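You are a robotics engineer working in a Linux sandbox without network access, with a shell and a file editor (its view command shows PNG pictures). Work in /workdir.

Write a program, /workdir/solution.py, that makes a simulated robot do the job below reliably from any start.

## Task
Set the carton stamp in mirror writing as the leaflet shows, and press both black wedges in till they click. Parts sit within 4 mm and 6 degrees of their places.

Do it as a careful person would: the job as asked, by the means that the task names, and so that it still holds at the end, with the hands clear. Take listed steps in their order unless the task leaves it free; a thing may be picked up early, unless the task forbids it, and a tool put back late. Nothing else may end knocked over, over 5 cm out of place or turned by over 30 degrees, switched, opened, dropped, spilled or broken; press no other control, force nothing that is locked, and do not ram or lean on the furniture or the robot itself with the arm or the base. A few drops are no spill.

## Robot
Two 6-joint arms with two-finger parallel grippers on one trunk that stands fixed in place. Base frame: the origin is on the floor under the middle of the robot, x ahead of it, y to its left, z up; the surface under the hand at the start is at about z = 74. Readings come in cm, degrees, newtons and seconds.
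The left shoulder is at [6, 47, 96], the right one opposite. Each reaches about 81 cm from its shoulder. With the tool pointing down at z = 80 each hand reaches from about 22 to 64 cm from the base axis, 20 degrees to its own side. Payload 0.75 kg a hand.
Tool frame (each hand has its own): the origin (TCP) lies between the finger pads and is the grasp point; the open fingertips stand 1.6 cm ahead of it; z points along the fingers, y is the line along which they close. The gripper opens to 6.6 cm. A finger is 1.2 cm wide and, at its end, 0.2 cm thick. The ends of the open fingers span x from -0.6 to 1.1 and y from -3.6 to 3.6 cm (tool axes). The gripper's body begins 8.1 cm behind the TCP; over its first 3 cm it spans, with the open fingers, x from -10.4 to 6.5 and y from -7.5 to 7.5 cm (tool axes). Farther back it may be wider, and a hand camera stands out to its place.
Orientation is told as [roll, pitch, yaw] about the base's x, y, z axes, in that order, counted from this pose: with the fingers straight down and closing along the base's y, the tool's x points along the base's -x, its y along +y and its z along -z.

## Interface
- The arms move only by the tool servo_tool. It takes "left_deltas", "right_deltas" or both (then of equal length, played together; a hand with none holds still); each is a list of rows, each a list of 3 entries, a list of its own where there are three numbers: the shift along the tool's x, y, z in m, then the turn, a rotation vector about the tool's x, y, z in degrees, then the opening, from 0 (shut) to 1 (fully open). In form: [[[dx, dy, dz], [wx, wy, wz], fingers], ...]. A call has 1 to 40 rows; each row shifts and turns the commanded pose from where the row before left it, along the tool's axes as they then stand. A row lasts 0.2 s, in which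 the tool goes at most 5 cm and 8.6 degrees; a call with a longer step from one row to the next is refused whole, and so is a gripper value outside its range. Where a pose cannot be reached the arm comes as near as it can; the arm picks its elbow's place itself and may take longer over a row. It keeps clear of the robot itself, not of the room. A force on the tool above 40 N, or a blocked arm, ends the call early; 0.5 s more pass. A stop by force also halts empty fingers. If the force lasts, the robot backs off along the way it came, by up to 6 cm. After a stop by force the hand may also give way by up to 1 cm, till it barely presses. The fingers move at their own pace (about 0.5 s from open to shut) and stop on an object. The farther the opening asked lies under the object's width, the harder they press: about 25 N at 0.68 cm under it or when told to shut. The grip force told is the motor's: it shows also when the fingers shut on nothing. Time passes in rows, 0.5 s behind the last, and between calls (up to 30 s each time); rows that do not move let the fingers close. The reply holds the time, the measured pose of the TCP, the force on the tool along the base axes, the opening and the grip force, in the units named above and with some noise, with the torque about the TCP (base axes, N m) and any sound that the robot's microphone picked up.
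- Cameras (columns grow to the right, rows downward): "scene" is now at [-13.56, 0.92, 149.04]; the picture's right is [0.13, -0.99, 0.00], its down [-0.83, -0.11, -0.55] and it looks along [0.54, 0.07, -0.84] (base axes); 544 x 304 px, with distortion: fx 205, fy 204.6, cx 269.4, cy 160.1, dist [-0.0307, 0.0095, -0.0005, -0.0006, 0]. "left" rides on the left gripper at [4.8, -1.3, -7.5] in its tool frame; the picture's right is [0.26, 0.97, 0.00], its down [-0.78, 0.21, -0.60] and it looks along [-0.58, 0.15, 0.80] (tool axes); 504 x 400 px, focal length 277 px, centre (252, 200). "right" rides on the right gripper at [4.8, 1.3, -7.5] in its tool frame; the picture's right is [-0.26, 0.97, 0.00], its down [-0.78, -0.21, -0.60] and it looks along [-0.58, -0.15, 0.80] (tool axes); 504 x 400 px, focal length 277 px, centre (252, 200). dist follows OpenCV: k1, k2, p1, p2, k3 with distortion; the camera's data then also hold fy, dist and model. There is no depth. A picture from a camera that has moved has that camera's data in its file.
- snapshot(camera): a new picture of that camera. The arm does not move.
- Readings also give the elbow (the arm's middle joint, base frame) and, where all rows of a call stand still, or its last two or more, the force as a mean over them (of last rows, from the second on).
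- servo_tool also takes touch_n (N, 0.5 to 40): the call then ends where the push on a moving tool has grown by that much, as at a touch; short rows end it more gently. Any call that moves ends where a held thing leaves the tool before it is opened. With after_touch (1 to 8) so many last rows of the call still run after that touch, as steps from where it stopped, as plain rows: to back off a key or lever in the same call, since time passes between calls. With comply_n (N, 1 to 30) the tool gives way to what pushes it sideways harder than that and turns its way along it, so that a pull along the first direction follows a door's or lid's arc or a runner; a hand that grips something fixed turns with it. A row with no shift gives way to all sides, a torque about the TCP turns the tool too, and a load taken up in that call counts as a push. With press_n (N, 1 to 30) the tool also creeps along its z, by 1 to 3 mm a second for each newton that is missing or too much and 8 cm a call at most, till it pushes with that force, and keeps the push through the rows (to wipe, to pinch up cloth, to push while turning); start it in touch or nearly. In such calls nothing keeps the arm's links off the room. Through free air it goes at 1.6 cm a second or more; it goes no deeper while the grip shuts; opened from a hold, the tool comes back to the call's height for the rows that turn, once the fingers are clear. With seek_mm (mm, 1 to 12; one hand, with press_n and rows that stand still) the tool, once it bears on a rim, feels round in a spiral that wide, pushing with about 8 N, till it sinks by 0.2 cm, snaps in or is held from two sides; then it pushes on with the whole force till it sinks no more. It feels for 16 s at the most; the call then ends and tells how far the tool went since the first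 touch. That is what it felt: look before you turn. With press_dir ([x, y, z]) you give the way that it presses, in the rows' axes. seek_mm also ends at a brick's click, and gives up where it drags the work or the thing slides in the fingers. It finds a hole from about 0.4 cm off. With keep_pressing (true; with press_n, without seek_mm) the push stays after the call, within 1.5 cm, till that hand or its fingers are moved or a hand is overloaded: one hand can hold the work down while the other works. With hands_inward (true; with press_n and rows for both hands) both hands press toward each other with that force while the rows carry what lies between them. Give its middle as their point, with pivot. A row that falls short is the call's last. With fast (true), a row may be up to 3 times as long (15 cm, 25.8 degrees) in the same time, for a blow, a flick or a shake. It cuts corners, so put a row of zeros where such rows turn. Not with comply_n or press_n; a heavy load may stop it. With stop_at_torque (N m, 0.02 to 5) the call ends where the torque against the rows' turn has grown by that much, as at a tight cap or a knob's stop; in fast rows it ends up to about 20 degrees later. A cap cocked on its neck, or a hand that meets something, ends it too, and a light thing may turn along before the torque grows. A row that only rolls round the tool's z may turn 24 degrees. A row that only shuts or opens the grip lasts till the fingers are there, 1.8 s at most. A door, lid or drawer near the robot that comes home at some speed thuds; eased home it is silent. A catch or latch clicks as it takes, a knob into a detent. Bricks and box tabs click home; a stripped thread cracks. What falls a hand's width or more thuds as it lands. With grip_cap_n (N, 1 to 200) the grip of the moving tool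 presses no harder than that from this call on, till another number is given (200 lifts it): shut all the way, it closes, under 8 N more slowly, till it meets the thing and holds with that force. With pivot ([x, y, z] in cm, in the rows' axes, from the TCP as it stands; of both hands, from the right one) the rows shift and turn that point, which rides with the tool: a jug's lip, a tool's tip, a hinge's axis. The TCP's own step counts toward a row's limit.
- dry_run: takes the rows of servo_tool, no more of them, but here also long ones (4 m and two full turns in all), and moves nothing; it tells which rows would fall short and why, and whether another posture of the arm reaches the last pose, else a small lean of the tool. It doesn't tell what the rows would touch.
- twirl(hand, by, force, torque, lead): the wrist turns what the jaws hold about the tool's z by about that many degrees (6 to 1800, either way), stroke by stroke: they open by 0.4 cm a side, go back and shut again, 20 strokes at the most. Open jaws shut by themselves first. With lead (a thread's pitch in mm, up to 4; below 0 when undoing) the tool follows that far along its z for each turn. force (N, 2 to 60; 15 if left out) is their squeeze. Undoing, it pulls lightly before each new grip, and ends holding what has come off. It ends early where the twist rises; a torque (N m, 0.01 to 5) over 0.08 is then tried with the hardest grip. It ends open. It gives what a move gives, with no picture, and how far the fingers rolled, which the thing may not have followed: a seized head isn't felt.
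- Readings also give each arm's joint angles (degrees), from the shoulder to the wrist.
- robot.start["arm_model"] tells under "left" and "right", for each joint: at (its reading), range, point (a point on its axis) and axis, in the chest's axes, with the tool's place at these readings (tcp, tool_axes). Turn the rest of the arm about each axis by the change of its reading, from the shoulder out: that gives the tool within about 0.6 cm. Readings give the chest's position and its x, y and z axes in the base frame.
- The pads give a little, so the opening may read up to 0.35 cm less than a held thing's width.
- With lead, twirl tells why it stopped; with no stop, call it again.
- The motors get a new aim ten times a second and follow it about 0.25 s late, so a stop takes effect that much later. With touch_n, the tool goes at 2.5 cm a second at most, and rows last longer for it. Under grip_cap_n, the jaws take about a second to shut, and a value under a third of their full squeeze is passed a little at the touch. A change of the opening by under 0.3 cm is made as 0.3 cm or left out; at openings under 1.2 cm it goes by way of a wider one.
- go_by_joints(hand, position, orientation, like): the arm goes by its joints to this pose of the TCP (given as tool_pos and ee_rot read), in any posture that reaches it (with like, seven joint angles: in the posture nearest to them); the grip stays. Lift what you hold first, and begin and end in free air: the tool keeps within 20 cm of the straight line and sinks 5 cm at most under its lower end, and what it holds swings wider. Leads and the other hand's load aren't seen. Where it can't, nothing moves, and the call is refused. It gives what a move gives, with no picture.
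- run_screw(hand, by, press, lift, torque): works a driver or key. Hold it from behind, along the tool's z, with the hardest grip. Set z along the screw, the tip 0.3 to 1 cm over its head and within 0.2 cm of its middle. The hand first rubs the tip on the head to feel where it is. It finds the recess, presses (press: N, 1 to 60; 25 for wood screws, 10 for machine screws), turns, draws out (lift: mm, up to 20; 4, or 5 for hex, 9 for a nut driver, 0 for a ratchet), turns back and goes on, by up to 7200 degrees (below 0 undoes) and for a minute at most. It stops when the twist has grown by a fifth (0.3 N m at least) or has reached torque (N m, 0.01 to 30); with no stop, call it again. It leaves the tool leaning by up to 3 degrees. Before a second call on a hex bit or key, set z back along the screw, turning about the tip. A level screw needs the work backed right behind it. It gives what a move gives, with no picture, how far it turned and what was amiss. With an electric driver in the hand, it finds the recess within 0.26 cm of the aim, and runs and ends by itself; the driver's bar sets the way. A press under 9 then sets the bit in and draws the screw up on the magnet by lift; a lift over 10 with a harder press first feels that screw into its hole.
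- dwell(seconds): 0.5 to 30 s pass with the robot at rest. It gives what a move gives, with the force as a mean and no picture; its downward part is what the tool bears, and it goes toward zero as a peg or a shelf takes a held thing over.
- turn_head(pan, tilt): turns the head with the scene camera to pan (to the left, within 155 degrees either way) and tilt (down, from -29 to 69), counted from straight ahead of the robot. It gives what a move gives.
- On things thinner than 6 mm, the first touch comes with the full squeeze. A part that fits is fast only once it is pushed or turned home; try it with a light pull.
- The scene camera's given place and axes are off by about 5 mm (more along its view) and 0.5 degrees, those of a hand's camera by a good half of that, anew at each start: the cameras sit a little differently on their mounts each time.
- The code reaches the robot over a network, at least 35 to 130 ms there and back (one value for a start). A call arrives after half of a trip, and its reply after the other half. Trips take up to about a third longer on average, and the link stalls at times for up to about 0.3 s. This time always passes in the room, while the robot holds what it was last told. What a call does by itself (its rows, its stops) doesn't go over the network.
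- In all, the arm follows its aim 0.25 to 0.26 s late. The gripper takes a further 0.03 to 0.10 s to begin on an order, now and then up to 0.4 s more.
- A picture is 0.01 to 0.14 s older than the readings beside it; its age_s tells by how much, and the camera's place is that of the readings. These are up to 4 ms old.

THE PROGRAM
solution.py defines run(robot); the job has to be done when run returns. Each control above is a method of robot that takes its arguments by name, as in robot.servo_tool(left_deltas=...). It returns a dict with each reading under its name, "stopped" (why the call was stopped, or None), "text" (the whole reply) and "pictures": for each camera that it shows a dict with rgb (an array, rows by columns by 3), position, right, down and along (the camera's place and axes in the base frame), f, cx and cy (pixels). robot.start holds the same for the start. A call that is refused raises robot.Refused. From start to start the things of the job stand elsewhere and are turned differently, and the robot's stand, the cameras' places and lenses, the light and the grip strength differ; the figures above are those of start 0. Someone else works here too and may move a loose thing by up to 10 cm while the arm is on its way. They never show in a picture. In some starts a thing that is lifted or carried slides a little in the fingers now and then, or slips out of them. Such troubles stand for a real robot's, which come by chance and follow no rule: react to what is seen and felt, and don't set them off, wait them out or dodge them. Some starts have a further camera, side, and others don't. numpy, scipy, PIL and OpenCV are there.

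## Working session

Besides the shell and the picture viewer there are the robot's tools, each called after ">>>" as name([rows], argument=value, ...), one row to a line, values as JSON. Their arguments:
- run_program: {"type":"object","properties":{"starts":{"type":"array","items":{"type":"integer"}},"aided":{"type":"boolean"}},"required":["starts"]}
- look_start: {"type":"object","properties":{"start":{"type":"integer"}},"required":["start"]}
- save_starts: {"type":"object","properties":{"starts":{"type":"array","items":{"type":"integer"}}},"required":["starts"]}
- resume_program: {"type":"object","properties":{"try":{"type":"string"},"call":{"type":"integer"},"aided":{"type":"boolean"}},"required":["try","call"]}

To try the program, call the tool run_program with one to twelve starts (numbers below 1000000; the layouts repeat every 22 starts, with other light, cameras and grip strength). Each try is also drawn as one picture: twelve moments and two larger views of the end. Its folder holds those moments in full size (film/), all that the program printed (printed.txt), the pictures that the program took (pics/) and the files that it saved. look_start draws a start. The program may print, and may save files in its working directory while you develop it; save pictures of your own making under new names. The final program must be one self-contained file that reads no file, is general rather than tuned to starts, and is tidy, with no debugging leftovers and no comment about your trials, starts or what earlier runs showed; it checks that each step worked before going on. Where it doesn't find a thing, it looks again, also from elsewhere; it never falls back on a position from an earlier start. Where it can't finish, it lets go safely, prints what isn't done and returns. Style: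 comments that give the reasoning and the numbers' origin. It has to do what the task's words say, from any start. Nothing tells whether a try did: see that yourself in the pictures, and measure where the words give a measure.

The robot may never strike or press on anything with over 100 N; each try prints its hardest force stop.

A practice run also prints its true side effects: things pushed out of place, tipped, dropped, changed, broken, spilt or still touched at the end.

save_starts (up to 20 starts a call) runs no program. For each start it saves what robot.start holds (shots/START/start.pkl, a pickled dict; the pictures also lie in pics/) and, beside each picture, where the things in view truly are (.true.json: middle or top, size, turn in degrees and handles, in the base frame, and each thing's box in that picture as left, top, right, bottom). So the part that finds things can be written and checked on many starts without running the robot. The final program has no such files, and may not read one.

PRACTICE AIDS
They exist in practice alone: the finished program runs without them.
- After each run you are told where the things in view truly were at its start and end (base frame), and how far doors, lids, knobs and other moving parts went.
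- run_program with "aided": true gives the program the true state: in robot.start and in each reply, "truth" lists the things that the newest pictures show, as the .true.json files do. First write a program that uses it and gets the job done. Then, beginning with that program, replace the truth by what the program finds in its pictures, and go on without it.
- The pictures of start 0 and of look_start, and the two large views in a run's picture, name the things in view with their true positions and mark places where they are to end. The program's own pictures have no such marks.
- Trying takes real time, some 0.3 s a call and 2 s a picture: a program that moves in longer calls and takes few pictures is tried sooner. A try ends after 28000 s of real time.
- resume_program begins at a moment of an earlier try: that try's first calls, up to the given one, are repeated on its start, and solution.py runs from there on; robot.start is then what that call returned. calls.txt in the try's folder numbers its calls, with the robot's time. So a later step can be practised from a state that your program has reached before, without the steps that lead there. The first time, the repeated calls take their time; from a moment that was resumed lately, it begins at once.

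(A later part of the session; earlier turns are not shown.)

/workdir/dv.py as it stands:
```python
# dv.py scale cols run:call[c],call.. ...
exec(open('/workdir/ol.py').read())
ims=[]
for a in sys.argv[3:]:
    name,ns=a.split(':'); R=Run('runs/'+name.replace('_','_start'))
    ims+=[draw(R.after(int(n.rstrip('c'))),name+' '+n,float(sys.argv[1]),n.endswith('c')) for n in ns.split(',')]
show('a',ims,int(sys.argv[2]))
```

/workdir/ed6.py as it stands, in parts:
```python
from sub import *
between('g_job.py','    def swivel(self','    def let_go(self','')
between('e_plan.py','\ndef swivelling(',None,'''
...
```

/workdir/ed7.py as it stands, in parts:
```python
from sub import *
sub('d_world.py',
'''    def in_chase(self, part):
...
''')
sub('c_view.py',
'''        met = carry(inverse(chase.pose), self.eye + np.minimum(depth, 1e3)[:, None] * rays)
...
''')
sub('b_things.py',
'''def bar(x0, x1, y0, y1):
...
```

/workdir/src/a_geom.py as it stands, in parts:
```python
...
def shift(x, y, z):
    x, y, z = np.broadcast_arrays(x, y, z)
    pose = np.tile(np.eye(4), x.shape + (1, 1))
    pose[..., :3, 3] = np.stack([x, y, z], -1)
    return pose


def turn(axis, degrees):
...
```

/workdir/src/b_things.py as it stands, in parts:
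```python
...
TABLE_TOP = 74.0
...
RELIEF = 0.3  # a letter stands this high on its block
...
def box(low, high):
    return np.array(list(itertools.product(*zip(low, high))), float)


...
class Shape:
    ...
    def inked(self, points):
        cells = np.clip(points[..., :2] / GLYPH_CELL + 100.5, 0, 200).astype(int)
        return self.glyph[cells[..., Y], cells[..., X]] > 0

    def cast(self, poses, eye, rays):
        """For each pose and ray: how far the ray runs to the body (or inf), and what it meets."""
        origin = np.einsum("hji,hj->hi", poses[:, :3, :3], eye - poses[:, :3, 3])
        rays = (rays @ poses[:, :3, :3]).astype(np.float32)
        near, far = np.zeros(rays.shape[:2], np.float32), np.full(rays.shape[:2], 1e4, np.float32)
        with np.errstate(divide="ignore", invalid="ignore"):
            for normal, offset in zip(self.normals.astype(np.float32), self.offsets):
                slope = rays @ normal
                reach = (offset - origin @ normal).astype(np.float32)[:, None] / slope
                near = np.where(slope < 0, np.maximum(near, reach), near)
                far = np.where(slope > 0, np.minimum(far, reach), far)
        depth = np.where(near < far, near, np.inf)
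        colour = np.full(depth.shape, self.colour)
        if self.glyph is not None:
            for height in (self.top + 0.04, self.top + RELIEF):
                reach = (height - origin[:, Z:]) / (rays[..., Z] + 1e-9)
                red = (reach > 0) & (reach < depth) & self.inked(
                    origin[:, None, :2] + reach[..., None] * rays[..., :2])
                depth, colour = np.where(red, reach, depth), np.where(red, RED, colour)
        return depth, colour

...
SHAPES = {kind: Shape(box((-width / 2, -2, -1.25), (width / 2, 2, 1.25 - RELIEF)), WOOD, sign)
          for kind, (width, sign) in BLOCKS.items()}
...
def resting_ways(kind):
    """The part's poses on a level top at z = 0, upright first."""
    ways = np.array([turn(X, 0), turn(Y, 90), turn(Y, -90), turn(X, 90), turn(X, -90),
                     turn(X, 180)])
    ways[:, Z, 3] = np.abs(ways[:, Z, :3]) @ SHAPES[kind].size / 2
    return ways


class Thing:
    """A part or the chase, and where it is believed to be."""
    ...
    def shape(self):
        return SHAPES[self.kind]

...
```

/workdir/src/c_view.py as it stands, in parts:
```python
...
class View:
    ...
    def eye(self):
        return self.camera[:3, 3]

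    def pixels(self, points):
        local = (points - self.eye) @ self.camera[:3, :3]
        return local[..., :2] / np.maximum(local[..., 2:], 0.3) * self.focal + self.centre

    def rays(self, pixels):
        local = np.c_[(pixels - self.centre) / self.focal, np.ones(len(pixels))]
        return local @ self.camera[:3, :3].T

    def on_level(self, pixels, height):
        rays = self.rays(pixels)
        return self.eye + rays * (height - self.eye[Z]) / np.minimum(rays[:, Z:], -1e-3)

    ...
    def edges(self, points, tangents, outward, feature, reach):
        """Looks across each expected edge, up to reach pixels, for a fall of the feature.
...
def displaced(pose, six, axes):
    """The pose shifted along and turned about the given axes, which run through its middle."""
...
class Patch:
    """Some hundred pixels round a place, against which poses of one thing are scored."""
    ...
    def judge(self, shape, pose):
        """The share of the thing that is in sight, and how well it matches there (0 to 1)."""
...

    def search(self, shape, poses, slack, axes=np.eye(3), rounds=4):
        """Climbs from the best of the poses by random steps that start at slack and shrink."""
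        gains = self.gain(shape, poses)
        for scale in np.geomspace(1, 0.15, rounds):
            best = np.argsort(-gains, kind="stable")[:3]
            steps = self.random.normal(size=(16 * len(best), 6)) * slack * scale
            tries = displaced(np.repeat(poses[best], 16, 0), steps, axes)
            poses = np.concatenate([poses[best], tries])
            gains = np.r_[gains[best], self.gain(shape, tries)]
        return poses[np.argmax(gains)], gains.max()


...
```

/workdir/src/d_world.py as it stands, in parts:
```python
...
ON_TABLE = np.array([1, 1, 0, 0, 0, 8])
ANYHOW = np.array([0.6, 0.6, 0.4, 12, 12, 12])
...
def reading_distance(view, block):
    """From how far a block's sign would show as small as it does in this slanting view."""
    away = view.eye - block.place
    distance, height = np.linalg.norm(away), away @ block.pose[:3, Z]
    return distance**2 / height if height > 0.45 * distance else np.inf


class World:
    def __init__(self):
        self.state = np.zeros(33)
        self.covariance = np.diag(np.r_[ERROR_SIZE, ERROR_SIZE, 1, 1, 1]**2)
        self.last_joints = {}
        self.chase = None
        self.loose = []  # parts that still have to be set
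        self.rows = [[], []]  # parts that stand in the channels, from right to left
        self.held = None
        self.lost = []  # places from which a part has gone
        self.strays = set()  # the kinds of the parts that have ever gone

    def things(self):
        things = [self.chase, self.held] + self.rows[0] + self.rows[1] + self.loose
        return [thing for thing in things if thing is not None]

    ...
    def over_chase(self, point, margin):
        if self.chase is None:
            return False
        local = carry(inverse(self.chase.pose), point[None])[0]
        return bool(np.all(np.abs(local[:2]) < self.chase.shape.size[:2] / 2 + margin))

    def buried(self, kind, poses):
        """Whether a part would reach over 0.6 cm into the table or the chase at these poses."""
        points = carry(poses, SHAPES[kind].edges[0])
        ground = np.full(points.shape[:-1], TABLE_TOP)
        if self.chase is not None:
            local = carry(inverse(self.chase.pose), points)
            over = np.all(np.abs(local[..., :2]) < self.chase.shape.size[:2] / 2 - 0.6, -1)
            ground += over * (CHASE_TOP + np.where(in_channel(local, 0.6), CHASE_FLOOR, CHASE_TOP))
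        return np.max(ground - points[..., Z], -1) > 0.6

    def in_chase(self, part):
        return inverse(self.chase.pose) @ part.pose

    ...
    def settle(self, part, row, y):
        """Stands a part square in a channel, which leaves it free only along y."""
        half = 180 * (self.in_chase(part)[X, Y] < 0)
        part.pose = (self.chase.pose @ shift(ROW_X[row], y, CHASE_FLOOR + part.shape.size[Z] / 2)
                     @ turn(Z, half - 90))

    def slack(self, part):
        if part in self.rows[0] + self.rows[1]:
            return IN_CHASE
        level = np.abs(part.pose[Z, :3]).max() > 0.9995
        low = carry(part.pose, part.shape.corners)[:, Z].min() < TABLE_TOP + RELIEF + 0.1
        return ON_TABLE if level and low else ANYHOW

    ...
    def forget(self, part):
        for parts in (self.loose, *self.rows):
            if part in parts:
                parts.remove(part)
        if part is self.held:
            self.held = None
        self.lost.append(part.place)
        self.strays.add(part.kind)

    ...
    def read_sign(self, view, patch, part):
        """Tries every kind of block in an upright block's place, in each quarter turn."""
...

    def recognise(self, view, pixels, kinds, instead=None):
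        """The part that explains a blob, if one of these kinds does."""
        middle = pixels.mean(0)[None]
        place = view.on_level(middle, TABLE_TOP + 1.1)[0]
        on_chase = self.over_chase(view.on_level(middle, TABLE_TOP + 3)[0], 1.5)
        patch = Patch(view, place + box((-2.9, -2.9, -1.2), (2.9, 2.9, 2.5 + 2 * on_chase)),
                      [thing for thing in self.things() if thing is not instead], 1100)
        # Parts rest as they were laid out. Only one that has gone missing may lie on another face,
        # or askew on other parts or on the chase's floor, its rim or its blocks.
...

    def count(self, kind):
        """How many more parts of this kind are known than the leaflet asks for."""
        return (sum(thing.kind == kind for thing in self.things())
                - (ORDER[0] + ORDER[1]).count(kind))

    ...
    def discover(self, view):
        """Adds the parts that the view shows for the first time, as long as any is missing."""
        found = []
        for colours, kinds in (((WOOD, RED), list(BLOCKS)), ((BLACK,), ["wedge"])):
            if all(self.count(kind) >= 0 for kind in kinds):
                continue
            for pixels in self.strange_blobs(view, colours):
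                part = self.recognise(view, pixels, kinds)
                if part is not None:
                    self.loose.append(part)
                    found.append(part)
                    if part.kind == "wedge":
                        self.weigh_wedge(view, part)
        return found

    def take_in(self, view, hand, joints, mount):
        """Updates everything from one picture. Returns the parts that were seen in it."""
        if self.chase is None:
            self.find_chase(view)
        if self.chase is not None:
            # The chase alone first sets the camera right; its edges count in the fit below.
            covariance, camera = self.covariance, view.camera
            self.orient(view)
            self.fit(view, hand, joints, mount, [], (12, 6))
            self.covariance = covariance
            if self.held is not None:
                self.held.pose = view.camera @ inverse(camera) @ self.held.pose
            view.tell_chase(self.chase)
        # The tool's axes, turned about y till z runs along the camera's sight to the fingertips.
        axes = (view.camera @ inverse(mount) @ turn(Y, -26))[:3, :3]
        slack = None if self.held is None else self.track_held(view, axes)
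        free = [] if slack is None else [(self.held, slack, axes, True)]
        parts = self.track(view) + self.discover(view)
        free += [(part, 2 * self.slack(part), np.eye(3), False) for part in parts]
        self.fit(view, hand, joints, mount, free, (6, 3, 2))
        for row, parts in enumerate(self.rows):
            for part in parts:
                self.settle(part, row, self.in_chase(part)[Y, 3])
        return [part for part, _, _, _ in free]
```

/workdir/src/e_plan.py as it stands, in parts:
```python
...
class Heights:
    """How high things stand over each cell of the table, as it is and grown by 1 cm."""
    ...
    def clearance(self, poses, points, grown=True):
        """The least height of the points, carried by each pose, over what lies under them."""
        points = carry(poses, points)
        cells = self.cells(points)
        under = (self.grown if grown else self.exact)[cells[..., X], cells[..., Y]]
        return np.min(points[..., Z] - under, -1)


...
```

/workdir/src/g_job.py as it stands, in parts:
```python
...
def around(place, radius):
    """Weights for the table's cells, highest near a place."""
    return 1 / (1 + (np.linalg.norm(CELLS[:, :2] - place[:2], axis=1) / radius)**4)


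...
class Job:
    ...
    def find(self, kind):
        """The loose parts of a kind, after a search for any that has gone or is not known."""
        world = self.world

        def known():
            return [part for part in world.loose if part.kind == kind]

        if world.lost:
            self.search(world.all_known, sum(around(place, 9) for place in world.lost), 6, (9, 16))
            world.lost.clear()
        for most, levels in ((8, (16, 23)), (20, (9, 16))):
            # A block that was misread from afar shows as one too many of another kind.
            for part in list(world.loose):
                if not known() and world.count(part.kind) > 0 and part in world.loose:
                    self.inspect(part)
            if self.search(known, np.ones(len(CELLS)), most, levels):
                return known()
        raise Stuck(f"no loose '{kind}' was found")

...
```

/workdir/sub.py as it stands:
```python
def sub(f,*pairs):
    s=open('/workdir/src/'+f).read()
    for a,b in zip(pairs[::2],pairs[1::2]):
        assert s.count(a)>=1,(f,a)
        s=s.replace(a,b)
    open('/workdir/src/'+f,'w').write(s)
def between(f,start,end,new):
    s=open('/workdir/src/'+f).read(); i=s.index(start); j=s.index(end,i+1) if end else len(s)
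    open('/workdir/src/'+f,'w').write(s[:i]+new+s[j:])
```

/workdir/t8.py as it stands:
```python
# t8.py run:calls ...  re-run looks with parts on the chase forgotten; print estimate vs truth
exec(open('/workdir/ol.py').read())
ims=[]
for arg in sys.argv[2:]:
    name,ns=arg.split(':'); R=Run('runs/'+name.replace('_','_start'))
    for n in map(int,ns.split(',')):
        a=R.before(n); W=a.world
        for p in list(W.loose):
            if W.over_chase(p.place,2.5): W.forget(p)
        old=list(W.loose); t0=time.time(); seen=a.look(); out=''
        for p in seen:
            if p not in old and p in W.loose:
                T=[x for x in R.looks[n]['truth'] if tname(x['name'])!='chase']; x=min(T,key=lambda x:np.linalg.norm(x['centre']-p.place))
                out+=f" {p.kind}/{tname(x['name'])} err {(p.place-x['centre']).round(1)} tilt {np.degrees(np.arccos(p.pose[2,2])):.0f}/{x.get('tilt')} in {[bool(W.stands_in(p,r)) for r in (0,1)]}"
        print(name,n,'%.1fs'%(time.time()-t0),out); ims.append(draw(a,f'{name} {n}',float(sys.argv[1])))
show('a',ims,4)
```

```bash
cd /workdir; python lg.py 021_start3 186 270; python t8.py 0.9 021_5:302,304,306 021_14:211,215,227,236 021_3:190
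```

```text
186 DROP L 6 10 [57.06, 3.47, 83.56] / 186 UPSET dev drop / 186 RECOVER / 187 UPSET the part has slipped out / 187 FORGET L [56.84 2.69 83.75] / 190 look l R A G I S E A / 192 look l F R I we E L / 192 PICK L [51.6 1. 77. ] left w4.0 sk0 cost 4.9 q[ 54. 56. 64. -48. 43. -100.] goal [33. 13. 75.1] / 194 look l R A G I L / 194 pick -> False / 194 PICK L [51.7 0.6 76.3] left w4.0 sk0 cost 5.3 q[ 42. 63. 40. 11. 62. -153.] goal [40. 11. 75.2] / 196 look l go E L / 196 pick -> False / 196 PICK L [51.6 0.9 77. ] left w4.0 sk0 cost 4.8 q[ 53. 55. 66. -44. 39. -102.] goal [33. 13. 75.1] / 198 look l R A G I L / 198 INSPECT L [51.6 0.9 76.8] sure 0.0 / 200 look l R A G I E L / 200 pick -> False / 200 PICK L [51.6 0.9 77.4] right w2.5 sk30 cost 10.6 q[39. 54. 72. 68. 26. 36.] goal [33. 13. 76.] / 203 look r A G I L / 203 INSPECT L [51.3 0.6 77.4] sure 0.0 / 205 look r A G S go L / 205 pick -> False / 205 PICK L [51.6 0.9 76.9] left w4.0 sk0 cost 4.8 q[ 54. 55. 67. -51. 39. -95.] goal [33. 13. 75.1] / 208 look l R A G I L / 208 INSPECT L [51.5 0.8 76.9] sure 0.0 / 210 look l R A G I L E / 210 inspect -> False / 210 pick -> False / 210 PICK L [51.5 0.8 76.9] left w2.5 sk8 cost 6.4 q[31. 64. 50. 57. 58. 83.] goal [39. 7. 76.] / 212 FORGET L [51.52 0.8 76.91] / 212 look l G I L E L / 212 pick -> False / 212 PICK L [51.5 0.9 76.9] left w4.0 sk0 cost 5.7 q[ 53. 55. 66. -45. 39. -101.] goal [33. 13. 75.1] / 214 look l R A G I L / 214 pick -> False / 214 PICK L [51.7 0.7 76.3] right w4.0 sk2 cost 6.6 q[ 51. 68. 32. -16. 63. 63.] goal [37. 14. 75.2] / 217 look r G I L / 217 INSPECT L [52.2 0.5 75.3] sure 0.0 / 219 look r A G L / 219 pick -> False / 219 PICK L [52. 1.4 75.3] left w4.0 sk0 cost 10.6 q[ 48. 65. 39. -11. 63. -132.] goal [40. 11. 75.2] / 222 look l G I E L / 222 INSPECT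 L [51.5 0.9 76.9] sure 0.0 / 224 look l R A G I E L / 224 pick -> False / 224 PICK L [51.6 0.9 77.2] left w4.0 sk8 cost 8.6 q[45. 67. 30. -1. 69. 39.] goal [39. 7. 75.2] / 226 look l I L / 226 INSPECT L [51.4 0.9 77. ] sure 0.0 / 228 look l A G I L E L / 228 pick -> False / 228 PICK L [51.5 0.9 76.9] left w4.0 sk0 cost 5.7 q[ 53. 55. 65. -42. 40. -104.] goal [33. 13. 75.1] / 230 look l R A G I L / 230 pick -> False / 230 PICK L [51.5 0.8 76.8] left w2.5 sk13 cost 9.7 q[31. 62. 51. 55. 57. 97.] goal [39. 7. 76.] / 232 FORGET L [51.54 0.8 76.77] / 232 look l I L E L / 232 pick -> False / 232 PICK L [51.5 0.9 76.9] left w4.0 sk0 cost 7.3 q[ 48. 64. 38. -11. 63. 46.] goal [33. 13. 75.1] / 234 look l I L / 234 INSPECT L [51.5 0.9 76.5] sure 0.0 / 237 look r A G L / 237 pick -> False / 237 PICK L [51.2 0.5 77.5] left w4.0 sk3 cost 8.3 q[43. 65. 33. 9. 67. 30.] goal [37. 14. 75.1] / 240 look l G I L / 240 INSPECT L [51.4 0.9 76.9] sure 0.0 / 242 look l R A G I E L / 242 pick -> False / 242 PICK L [51.7 1.1 78.6] right w2.5 sk0 cost 8.5 q[ 49. 50. 73. -22. 16. 155.] goal [33. 13. 76.] / 245 look r F R A G I L / 245 UPSET out of reach / 245 RECOVER / 246 PICK L [51.5 0.8 76.7] right w4.0 sk2 cost 7.9 q[ 54. 66. 39. -27. 59. -108.] goal [28. -7. 75.1] / 248 look r E L / 248 INSPECT L [51.5 0.9 76.8] sure 0.0 / 251 look l A G I L E L / 251 pick -> False / 251 PICK L [51.6 1.5 77.4] left w2.5 sk0 cost 5.2 q[ 46. 61. 43. -4. 59. -10.] goal [36. 10. 76.] / 253 look l R A G I S we L / 253 pick -> False / 253 PICK L [51.7 0.6 76.7] right w2.2 sk10 cost 9.9 q[37. 62. 48. 36. 55. -6.] goal [39. 7. 76.] / 256 look r S L / 256 pick -> False / 256 PICK L [51.6 0.9 76.8] left w4.0 sk0 cost 8.5 q[47. 62. 43. -8. 58. 43.] goal [33. 13. 75.1] / 259 look l I L / 261 grip 3.94 / 262 SET_DOWN / 264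 look l L ar / 267 PICK L [37. -9.4 75.2] right w2.2 sk0 cost 2.7 q[ 58. 36. 99. -29. 35. -107.] goal [40. 7. 75.2] / 270 look r L E
021_5 302 0.5s  G/G err [-0.3  0.3  1. ] tilt 77/155 in [False, False]
021_5 304 0.4s  G/G err [ 0.1 -0.4  1.1] tilt 165/155 in [False, False]
021_5 306 0.5s  G/G err [-0.2  0.4  1.2] tilt 73/155 in [False, False]
021_14 211 0.4s  wedge/wedge err [ 0.2 -1.3  0.1] tilt 89/89 in [False, False]
021_14 215 0.3s  wedge/wedge err [ 0.1 -1.5  1.9] tilt 120/89 in [False, False]
021_14 227 0.3s 
021_14 236 0.3s  wedge/wedge err [ 0.2 -2.8  0.9] tilt 83/90 in [False, False]
021_3 190 1.1s  L/L err [0.8 2.9 2.5] tilt 79/57 in [False, False]
```

View /workdir/v/a.png

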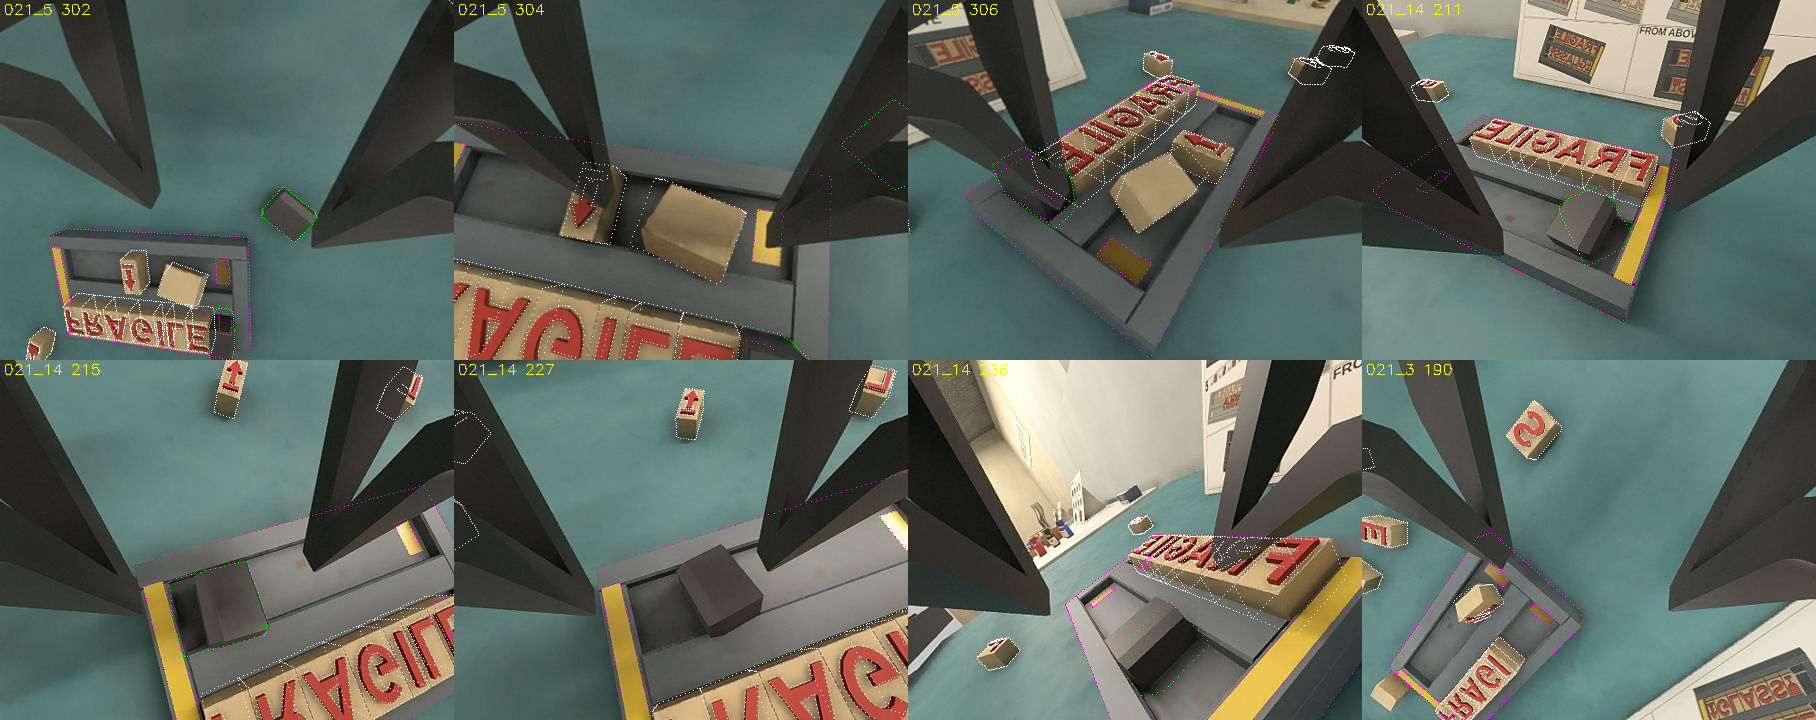

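```bash
cd /workdir; python lg.py 021_start14 310 450 | cut -c1-5200
```

```text
311 grip 3.89 / 312 SET_DOWN / 313 DROP arrow 6 9 [31.61, 5.78, 80.68] / 313 UPSET dev drop / 313 RECOVER / 314 UPSET the part has slipped out / 314 FORGET arrow [32.41 6.12 80.61] / 317 look l L / 319 look l L ar / 319 PICK arrow [29. -7.5 75.2] left w4.0 sk0 cost 1.5 q[55. 57. 63. 40. 59. 83.] goal [32. 5. 75.2] / 321 FORGET arrow [28.98 -7.47 75.25] / 321 look l ar / 321 pick -> False / 321 PICK arrow [35.5 -2.2 75.3] right w1.8 sk0 cost 2.5 q[ 69. 58. 58. -31. 73. -65.] goal [36. 2. 75.2] / 324 look r ar / 327 grip 1.68 / 328 SET_DOWN / 329 TEXT heard: thud / 329 DROP arrow 23 28 [36.46, 2.78, 85.14] / 329 UPSET dev drop / 329 RECOVER / 330 UPSET the part has slipped out / 330 FORGET arrow [36.97 1.89 84.93] / 333 look r G I L ar / 333 PICK arrow [43. 0.7 74.9] right w2.5 sk0 cost 6.2 q[ 46. 49. 79. 45. 30. 102.] goal [36. 2. 76.] / 335 look r ar / 335 INSPECT arrow [42.3 1. 74.9] sure 0.0 / 337 FORGET arrow [42.3 0.98 74.9 ] / 337 look r R A G I L E we S ar / 337 inspect -> False / 337 pick -> False / 337 PICK arrow [42.8 0.8 74.9] right w2.5 sk0 cost 6.1 q[45. 49. 83. 59. 26. 90.] goal [40. 1. 76.] / 339 look r L ar / 339 INSPECT arrow [42.6 0.8 74.9] sure 0.0 / 341 FORGET arrow [42.58 0.8 74.9 ] / 341 look r F R A G I L E we S ar / 341 inspect -> False / 341 pick -> False / 341 PICK arrow [42.8 0.8 74.9] right w2.5 sk0 cost 6.1 q[45. 49. 83. 59. 26. 90.] goal [40. 1. 76.] / 343 look r ar / 343 INSPECT arrow [42.6 0.8 74.9] sure 0.0 / 345 FORGET arrow [42.59 0.76 74.9 ] / 345 look r F R A G I L E we S ar / 345 inspect -> False / 345 pick -> False / 345 PICK arrow [42.3 0.9 75.2] right w1.8 sk0 cost 5.9 q[46. 48. 84. 58. 26. 92.] goal [33. -1. 76.] / 347 look r L ar / 347 INSPECT arrow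 [42.8 0.8 74.9] sure 0.0 / 349 look r L ar / 349 pick -> False / 349 PICK arrow [43. 0.6 74.9] right w2.5 sk0 cost 6.2 q[ 46. 49. 81. 45. 28. 104.] goal [36. 2. 76.] / 351 look r ar / 351 INSPECT arrow [42.8 0.8 74.9] sure 0.0 / 354 look l L G A ar / 354 pick -> False / 354 PICK arrow [42.9 0.8 74.9] right w2.5 sk0 cost 6.2 q[ 46. 49. 79. 44. 29. 104.] goal [35. 3. 76.] / 357 look r ar / 357 INSPECT arrow [42.5 0.8 74.9] sure 0.0 / 359 FORGET arrow [42.53 0.81 74.9 ] / 359 look r F R A G I L E we S ar / 359 inspect -> False / 359 pick -> False / 359 PICK arrow [42.2 0.9 75.2] right w1.8 sk0 cost 5.9 q[46. 48. 84. 58. 26. 92.] goal [32. -2. 76.] / 361 look r ar / 361 INSPECT arrow [42.5 0.8 74.9] sure 0.0 / 363 FORGET arrow [42.47 0.8 74.9 ] / 363 look r R A G I L E we S ar / 363 inspect -> False / 363 pick -> False / 363 PICK arrow [42.3 0.9 75.2] left w1.8 sk0 cost 5.3 q[ 38. 51. 82. 72. 46. -117.] goal [36. 20. 76.] / 366 FORGET A [ 29.64 -27.79 75.25] / 366 look l G ar / 366 INSPECT arrow [42.8 0.9 74.9] sure 0.0 / 368 look l L G ar A / 368 pick -> False / 368 PICK arrow [42.9 0.8 74.9] right w2.5 sk0 cost 6.2 q[ 46. 50. 78. 43. 29. 106.] goal [35. 3. 76.] / 371 look r ar / 371 INSPECT arrow [42.4 1. 74.9] sure 0.0 / 373 FORGET arrow [42.41 1. 74.9 ] / 373 look r R A G I L E we S ar / 373 inspect -> False / 373 pick -> False / 373 PICK arrow [42.8 0.8 74.9] left w2.5 sk0 cost 5.7 q[ 39. 52. 79. 62. 45. -107.] goal [40. 21. 76.] / 376 look l G A ar / 376 INSPECT arrow [42.7 0.9 74.9] sure 0.0 / 378 look l L G A ar / 378 pick -> False / 378 PICK arrow [43. 0.8 74.9] left w2.5 sk0 cost 5.6 q[ 39. 52. 78. 62. 45. -107.] goal [40. 1. 76.] / 380 FORGET A [ 29.66 -27.72 75.25] / 380 look l G ar / 380 INSPECT arrow [42.7 0.9 74.9] sure 0.0 / 383 look r L ar / 383 pick -> False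 / 385 look r G we A / 385 PICK arrow [42.9 0.6 74.9] right w2.5 sk0 cost 6.2 q[ 46. 49. 80. 45. 28. 104.] goal [36. 2. 76.] / 387 look r ar / 387 INSPECT arrow [42.2 0.7 74.9] sure 0.0 / 389 look r ar / 389 pick -> False / 389 PICK arrow [42.6 0.7 74.9] left w2.5 sk0 cost 5.6 q[ 39. 52. 79. 63. 44. -107.] goal [40. 1. 76.] / 392 FORGET A [ 29.86 -27.43 75.25] / 392 look l G ar / 392 pick -> False / 394 look l F R G ar A / 394 PICK arrow [42.7 0.8 74.9] right w2.5 sk0 cost 6.1 q[46. 49. 84. 61. 25. 89.] goal [40. 1. 76.] / 397 look r L ar / 399 grip 2.4 / 400 SET_DOWN / 402 look r we / 405 PICK arrow [40. 1. 76.] left w1.8 sk0 cost 2.5 q[ 37. 52. 83. 76. 53. -126.] goal None / 408 look l G A ar / 411 grip 1.68 / 412 LOAD 1 / 413 DROP arrow 2 21 [40.61, 1.05, 87.85] / 413 UPSET dev drop / 413 RECOVER / 414 UPSET the part has slipped out / 414 FORGET arrow [41.25 1.24 87.9 ] / 417 look l we L ar / 417 PICK arrow [43.9 -5. 74.9] right w2.5 sk20 cost 10.0 q[ 40. 43. 98. 87. 24. -118.] goal [39. 2. 76.] / 420 look r S ar / 420 INSPECT arrow [44.1 -5.2 74.9] sure 0.0 / 422 look r L ar / 422 pick -> False / 422 PICK arrow [44.3 -5.3 74.9] right w2.5 sk30 cost 11.7 q[ 41. 43. 103. 121. 21. -143.] goal [40. 1. 76.] / 424 look r L S ar / 424 INSPECT arrow [44.1 -5.1 74.9] sure 0.0 / 426 look r ar / 426 pick -> False / 426 PICK arrow [44.3 -5.2 74.9] right w2.5 sk30 cost 11.7 q[ 41. 43. 103. 119. 22. -142.] goal [40. 1. 76.] / 428 look r A L S ar / 428 INSPECT arrow [44.2 -5.1 74.9] sure 0.0 / 430 look r L ar / 430 pick -> False / 430 PICK arrow [44.3 -5.3 74.9] right w2.5 sk30 cost 11.7 q[ 41. 43. 103. 120. 21. -143.] goal [40. 1. 76.] / 432 look r A L S ar / 
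```

```bash
cd /workdir; python dv.py 0.9 4 021_14:317,321,333,335,337,341,345,417
```

```text
(no output)
```

View /workdir/v/a.png

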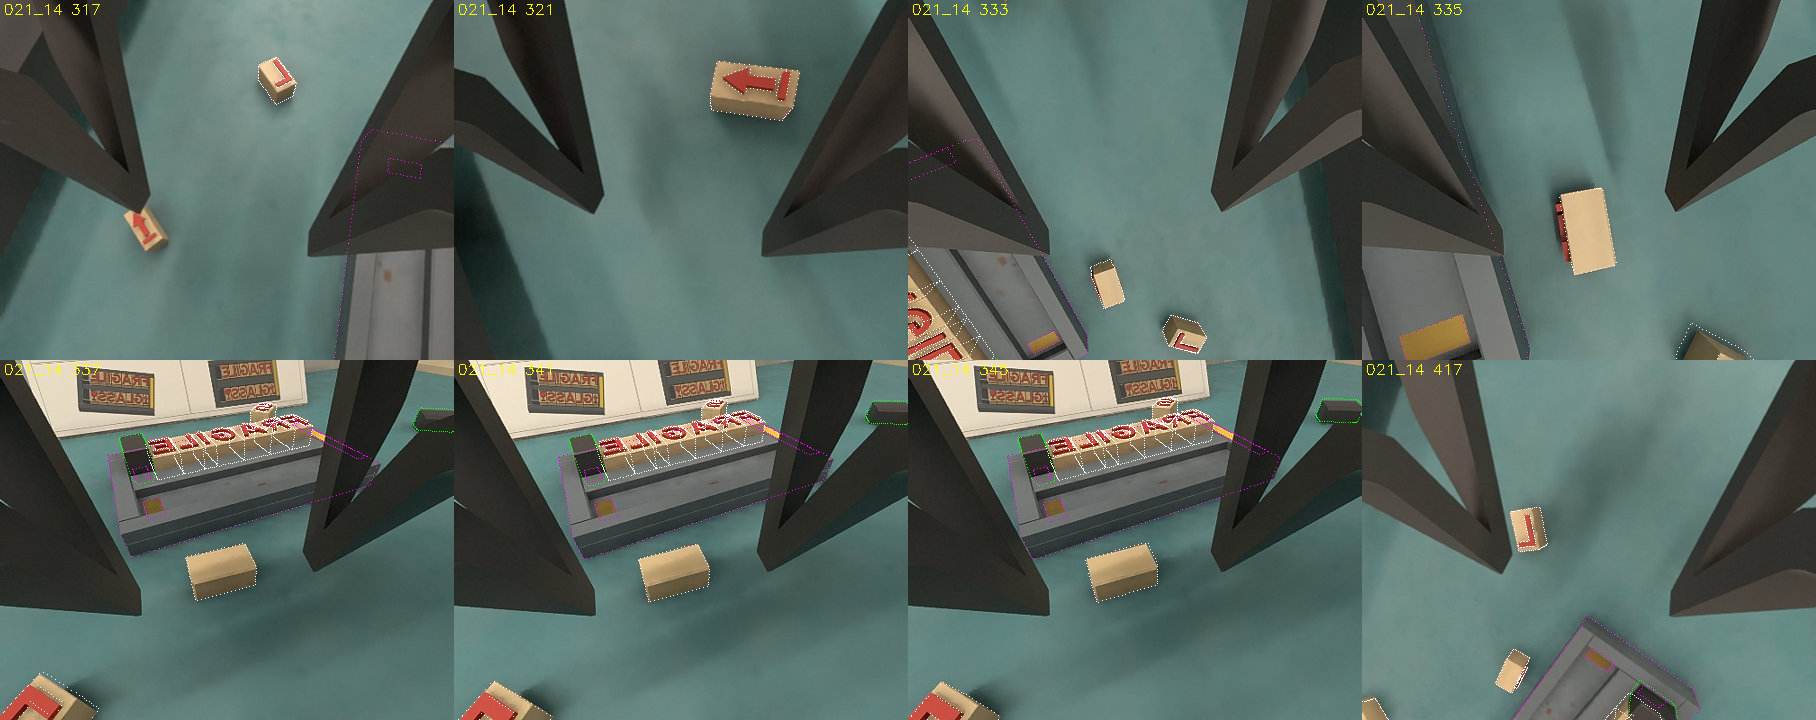

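```bash
cd /workdir; cat > ed8.py <<'EOF'
from sub import *
sub('b_things.py',
'''            for height in (self.top + 0.04, self.top + RELIEF):
                reach = (height - origin[:, Z:]) / (rays[..., Z] + 1e-9)
                red = (reach > 0) & (reach < depth) & self.inked(
                    origin[:, None, :2] + reach[..., None] * rays[..., :2])
''','''            # A ray is tried at the sign's foot and face and, for a view from the side, midway.
            origin, across = origin.astype(np.float32)[:, None], rays[..., :2]
            foot, face = ((self.top + height - origin[..., Z]) / (rays[..., Z] + 1e-9)
                          for height in (0.04, RELIEF))
            midway = -np.sum(origin[..., :2] * across, -1) / (np.sum(across**2, -1) + 1e-9)
            for reach in (foot, face, midway.clip(np.minimum(foot, face), np.maximum(foot, face))):
                red = ((reach > 0) & (reach < depth)
                       & self.inked(origin[..., :2] + reach[..., None] * across))
''')
sub('c_view.py',
'''    def search(self, shape, poses, slack, axes=np.eye(3), rounds=4):
''','''    def search(self, shape, poses, slack, axes=np.eye(3), rounds=4, rest=lambda poses: poses):
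''',
'''            tries = displaced(np.repeat(poses[best], 16, 0), steps, axes)
''','''            tries = rest(displaced(np.repeat(poses[best], 16, 0), steps, axes))
''')
between('d_world.py','    def buried(self','    def in_chase(self','''    def resting(self, kind, eye):
        """A function that slides poses of a part along the line of sight till it is borne."""
        ground, points = Heights(self, self.loose), SHAPES[kind].edges[0][::2]
        # Rims count only from 0.4 cm inside their edges, as the poses are no better than that.
        ground.exact = cv2.erode(ground.exact, np.ones((5, 5)))

        def rest(poses):
            sight = poses[:, :3, 3] - eye
            for way in (sight, sight, np.array([[0, 0, 1]])):
                fall = ground.clearance(poses, points, grown=False)[:, None]
                poses = shift(*(-fall * way / way[:, Z:]).T) @ poses
            return poses

        return rest

''')
between('d_world.py','    def recognise(self','    def count(self','''    def guesses(self, view, patch, middle, kinds, fallen):
        """Ever bolder lists of gains and parts, for a blob with its middle at this pixel.

        Parts rest as they were laid out. Only a fallen one may lie on another face, or askew.
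        """
        rest = {kind: self.resting(kind, view.eye) for kind in kinds}
        for candidates, faces in ((kinds, [int(kinds == ["wedge"])]), (fallen, range(6))):
            starts = []
            for kind, face in itertools.product(candidates, faces):
                way = resting_ways(kind)[face]
                x, y, _ = view.on_level(middle, TABLE_TOP + way[Z, 3] - 0.1)[0]
                poses = shift(x, y, TABLE_TOP) @ turn(Z, np.arange(0, 360, 10)) @ way
                poses = poses[rest[kind](poses)[:, Z, 3] < poses[:, Z, 3] + 0.5]
                gains = patch.gain(SHAPES[kind], poses)
                starts += [(gains[k], kind, poses[k]) for k in np.argsort(-gains)[:2]]
            yield [(kind, *patch.search(SHAPES[kind], pose[None], ON_TABLE / 4, rounds=5))
                   for _, kind, pose in sorted(starts, key=lambda start: -start[0])[:5 + len(faces)]]
        for kind in fallen:
            poses = np.tile(shift(*view.on_level(middle, TABLE_TOP + 3)[0]), (1500, 1, 1))
            poses[:, :3, :3] = Rotation.random(len(poses), patch.random).as_matrix()
            poses = rest[kind](poses)
            yield [(kind, *patch.search(SHAPES[kind], pose[None], ANYHOW, rounds=9, rest=rest[kind]))
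                   for pose in poses[np.argsort(-patch.gain(SHAPES[kind], poses))[:12]]]

    def recognise(self, view, pixels, kinds, instead=None):
        """The part that explains a blob, if one of these kinds does."""
        middle = pixels.mean(0)[None]
        place = view.on_level(middle, TABLE_TOP + 1.1)[0]
        on_chase = self.over_chase(view.on_level(middle, TABLE_TOP + 3)[0], 1.5)
        patch = Patch(view, place + box((-2.9, -2.9, -1.2), (2.9, 2.9, 2.5 + 2 * on_chase)),
                      [thing for thing in self.things() if thing is not instead], 1100)
        fallen = [kind for kind in kinds if (kind in self.strays and self.count(kind) < 0)
                  or (instead is not None and kind == instead.kind)]
        trials = []
        if instead is not None:
            # Many poses of a plain box look alike, so the known one is given a small lead.
            gain = patch.gain(instead.shape, instead.pose[None])[0]
            trials.append((instead.kind, instead.pose, 1.02 * gain))
        for guesses in self.guesses(view, patch, middle, kinds, fallen):
            trials += guesses
            if not guesses:
                continue
            part = Thing(*max(trials, key=lambda trial: trial[2])[:2])
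            if part.kind != "wedge" and part.pose[Z, Z] > 0.9:
                self.read_sign(view, patch, part)
            shown, match = patch.judge(part.shape, part.pose)
            depth, _ = part.shape.cast(part.pose[None], view.eye, view.rays(pixels[::3]))
            if shown > 0.7 and match > 0.78 and np.isfinite(depth).mean() > 0.85:
                part.read_from = reading_distance(view, part)
                return part
        return None

''')
sub('d_world.py',
'''        self.lost = []  # places from which a part has gone
''','''        self.lost = []  # parts that have gone, as they were last seen
''',
'''        self.lost.append(part.place)
''','''        self.lost.append(part)
''',
'''                    self.loose.append(part)
                    found.append(part)
''','''                    self.loose.append(part)
                    found.append(part)
                    for old in self.lost:
                        if np.linalg.norm(old.place - part.place) < 2:
                            part.sights = old.sights
''',
'''        for row, parts in enumerate(self.rows):
            for part in parts:
                self.settle(part, row, self.in_chase(part)[Y, 3])
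''','''        for part in parts:
            if self.slack(part) is ANYHOW:
                part.pose = self.resting(part.kind, view.eye)(part.pose[None])[0]
        for row, seated in enumerate(self.rows):
            for part in seated:
                self.settle(part, row, self.in_chase(part)[Y, 3])
''')
sub('g_job.py','''sum(around(place, 9) for place in world.lost)''','''sum(around(part.place, 9) for part in world.lost)''')
EOF
python ed8.py
sed -i 's/^        old=list(W.loose); t0/        W.lost=[t for t in W.lost if isinstance(t,Thing)]; old=list(W.loose); t0/' t8.py
sed -i 's/if W.over_chase(p.place,2.5): W.forget(p)/if W.over_chase(p.place,2.5) or (p.kind!="wedge" and p.pose[2,2]<0.9): W.forget(p)/' t8.py
sed -i "s|tilt {np.degrees(np.arccos(p.pose\[2,2\])):.0f}/{x.get('tilt')}|tilt {np.degrees(np.arccos(np.clip(p.pose[2,2],-1,1))):.0f}/{x.get('tilt')} z{p.pose[:2,2].round(1)}|" t8.py
python t8.py 0.9 021_2:31,57 021_6:40,44 021_5:302,304,306 021_14:211,215,227,236 021_3:190,194,203,219 021_14:333,335,337,347,420
```

```text
021_2 31 1.7s  F/F err [ 0.3  0.9 -0. ] tilt 1/0 z[-0.  0.] in [True, False]
021_2 57 1.1s  F/F err [ 0.3  0.8 -0. ] tilt 1/0 z[-0.  0.] in [True, False]
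021_6 40 1.4s  F/F err [-0.2  0.4 -0.1] tilt 17/17 z[-0.3  0.1] in [False, False]
021_6 44 1.1s  F/F err [-0.1  0.3 -0.1] tilt 17/17 z[-0.3  0.1] in [False, False]
021_5 302 1.5s  G/G err [-0.1  0.   0.7] tilt 113/155 z[ 0.3 -0.9] in [False, False]
021_5 304 1.3s  G/G err [ 0.3 -0.2 -0.3] tilt 159/155 z[ 0.4 -0. ] in [False, False]
021_5 306 1.3s  G/G err [ 0.4 -0.2 -0.2] tilt 156/155 z[ 0.4 -0. ] in [False, False]
021_14 211 0.6s  wedge/wedge err [ 0.3 -1.4  0.4] tilt 65/89 z[-0.8  0.4] in [False, False]
021_14 215 0.6s  wedge/wedge err [-0.1 -1.3  0.6] tilt 111/89 z[0.9 0.1] in [False, False]
021_14 227 0.5s 
021_14 236 0.6s  wedge/wedge err [ 0.4 -2.9  0.9] tilt 76/90 z[ 1.  -0.1] in [False, False]
021_3 190 3.6s  A/L err [0.7 1.9 1.6] tilt 80/57 z[ 1.  -0.1] in [False, False]
021_3 194 1.4s  A/L err [-0.2  0.8  0.9] tilt 80/57 z[ 1.  -0.2] in [False, False]
021_3 203 1.2s  A/L err [ 0.1 -0.1  0.3] tilt 67/57 z[ 0.9 -0.1] in [False, False]
021_3 219 1.3s  A/L err [-0.2 -0.4  0.5] tilt 59/57 z[ 0.8 -0.1] in [False, False]
021_14 333 1.0s  arrow/arrow err [ 0.4 -0.5  0. ] tilt 90/90 z[ 1.  -0.1] in [False, False]
021_14 335 0.9s  arrow/arrow err [-0.  -0.3  0. ] tilt 90/90 z[ 1.  -0.1] in [False, False]
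021_14 337 1.1s  arrow/arrow err [ 0.2 -0.4 -0. ] tilt 90/90 z[ 1.  -0.1] in [False, False]
021_14 347 0.9s  arrow/arrow err [ 0.2 -0.4 -0. ] tilt 90/90 z[ 1.  -0.1] in [False, False]
021_14 420 1.0s  arrow/arrow err [ 0.1 -0.5  0. ] tilt 90/90 z[1.  0.1] in [False, False]
```

```bash
cd /workdir; cat > ed9.py <<'EOF'
from sub import *
between('d_world.py','        for kind in fallen:\n            poses = np.tile','    def recognise(self','''        poses = np.tile(shift(*view.on_level(middle, TABLE_TOP + 3)[0]), (1500, 1, 1))
        poses[:, :3, :3] = Rotation.random(len(poses), patch.random).as_matrix()
        rested = {kind: rest[kind](poses) for kind in fallen}
        yield [(kind, *patch.search(SHAPES[kind], pose[None], ANYHOW, rounds=9, rest=rest[kind]))
               for kind, poses in rested.items()
               for pose in poses[np.argsort(-patch.gain(SHAPES[kind], poses))[:12]]]

''')
EOF
python ed9.py; python t8.py 0.9 021_3:190,194,203,219; python dv.py 0.9 4 021_14:211,215,227,236,211c,215c,227c,236c
```

```text
021_3 190 4.6s  L/L err [ 0.2  0.2 -0.1] tilt 53/57 z[ 0.8 -0.1] in [False, False]
021_3 194 2.5s  L/L err [ 0.1  0.1 -0. ] tilt 55/57 z[ 0.8 -0.1] in [False, False]
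021_3 203 2.6s  L/L err [ 0.  -0.1  0.1] tilt 54/57 z[ 0.8 -0.1] in [False, False]
021_3 219 2.7s  L/L err [-0.2 -0.3  0.5] tilt 76/57 z[ 1. -0.] in [False, False]
```

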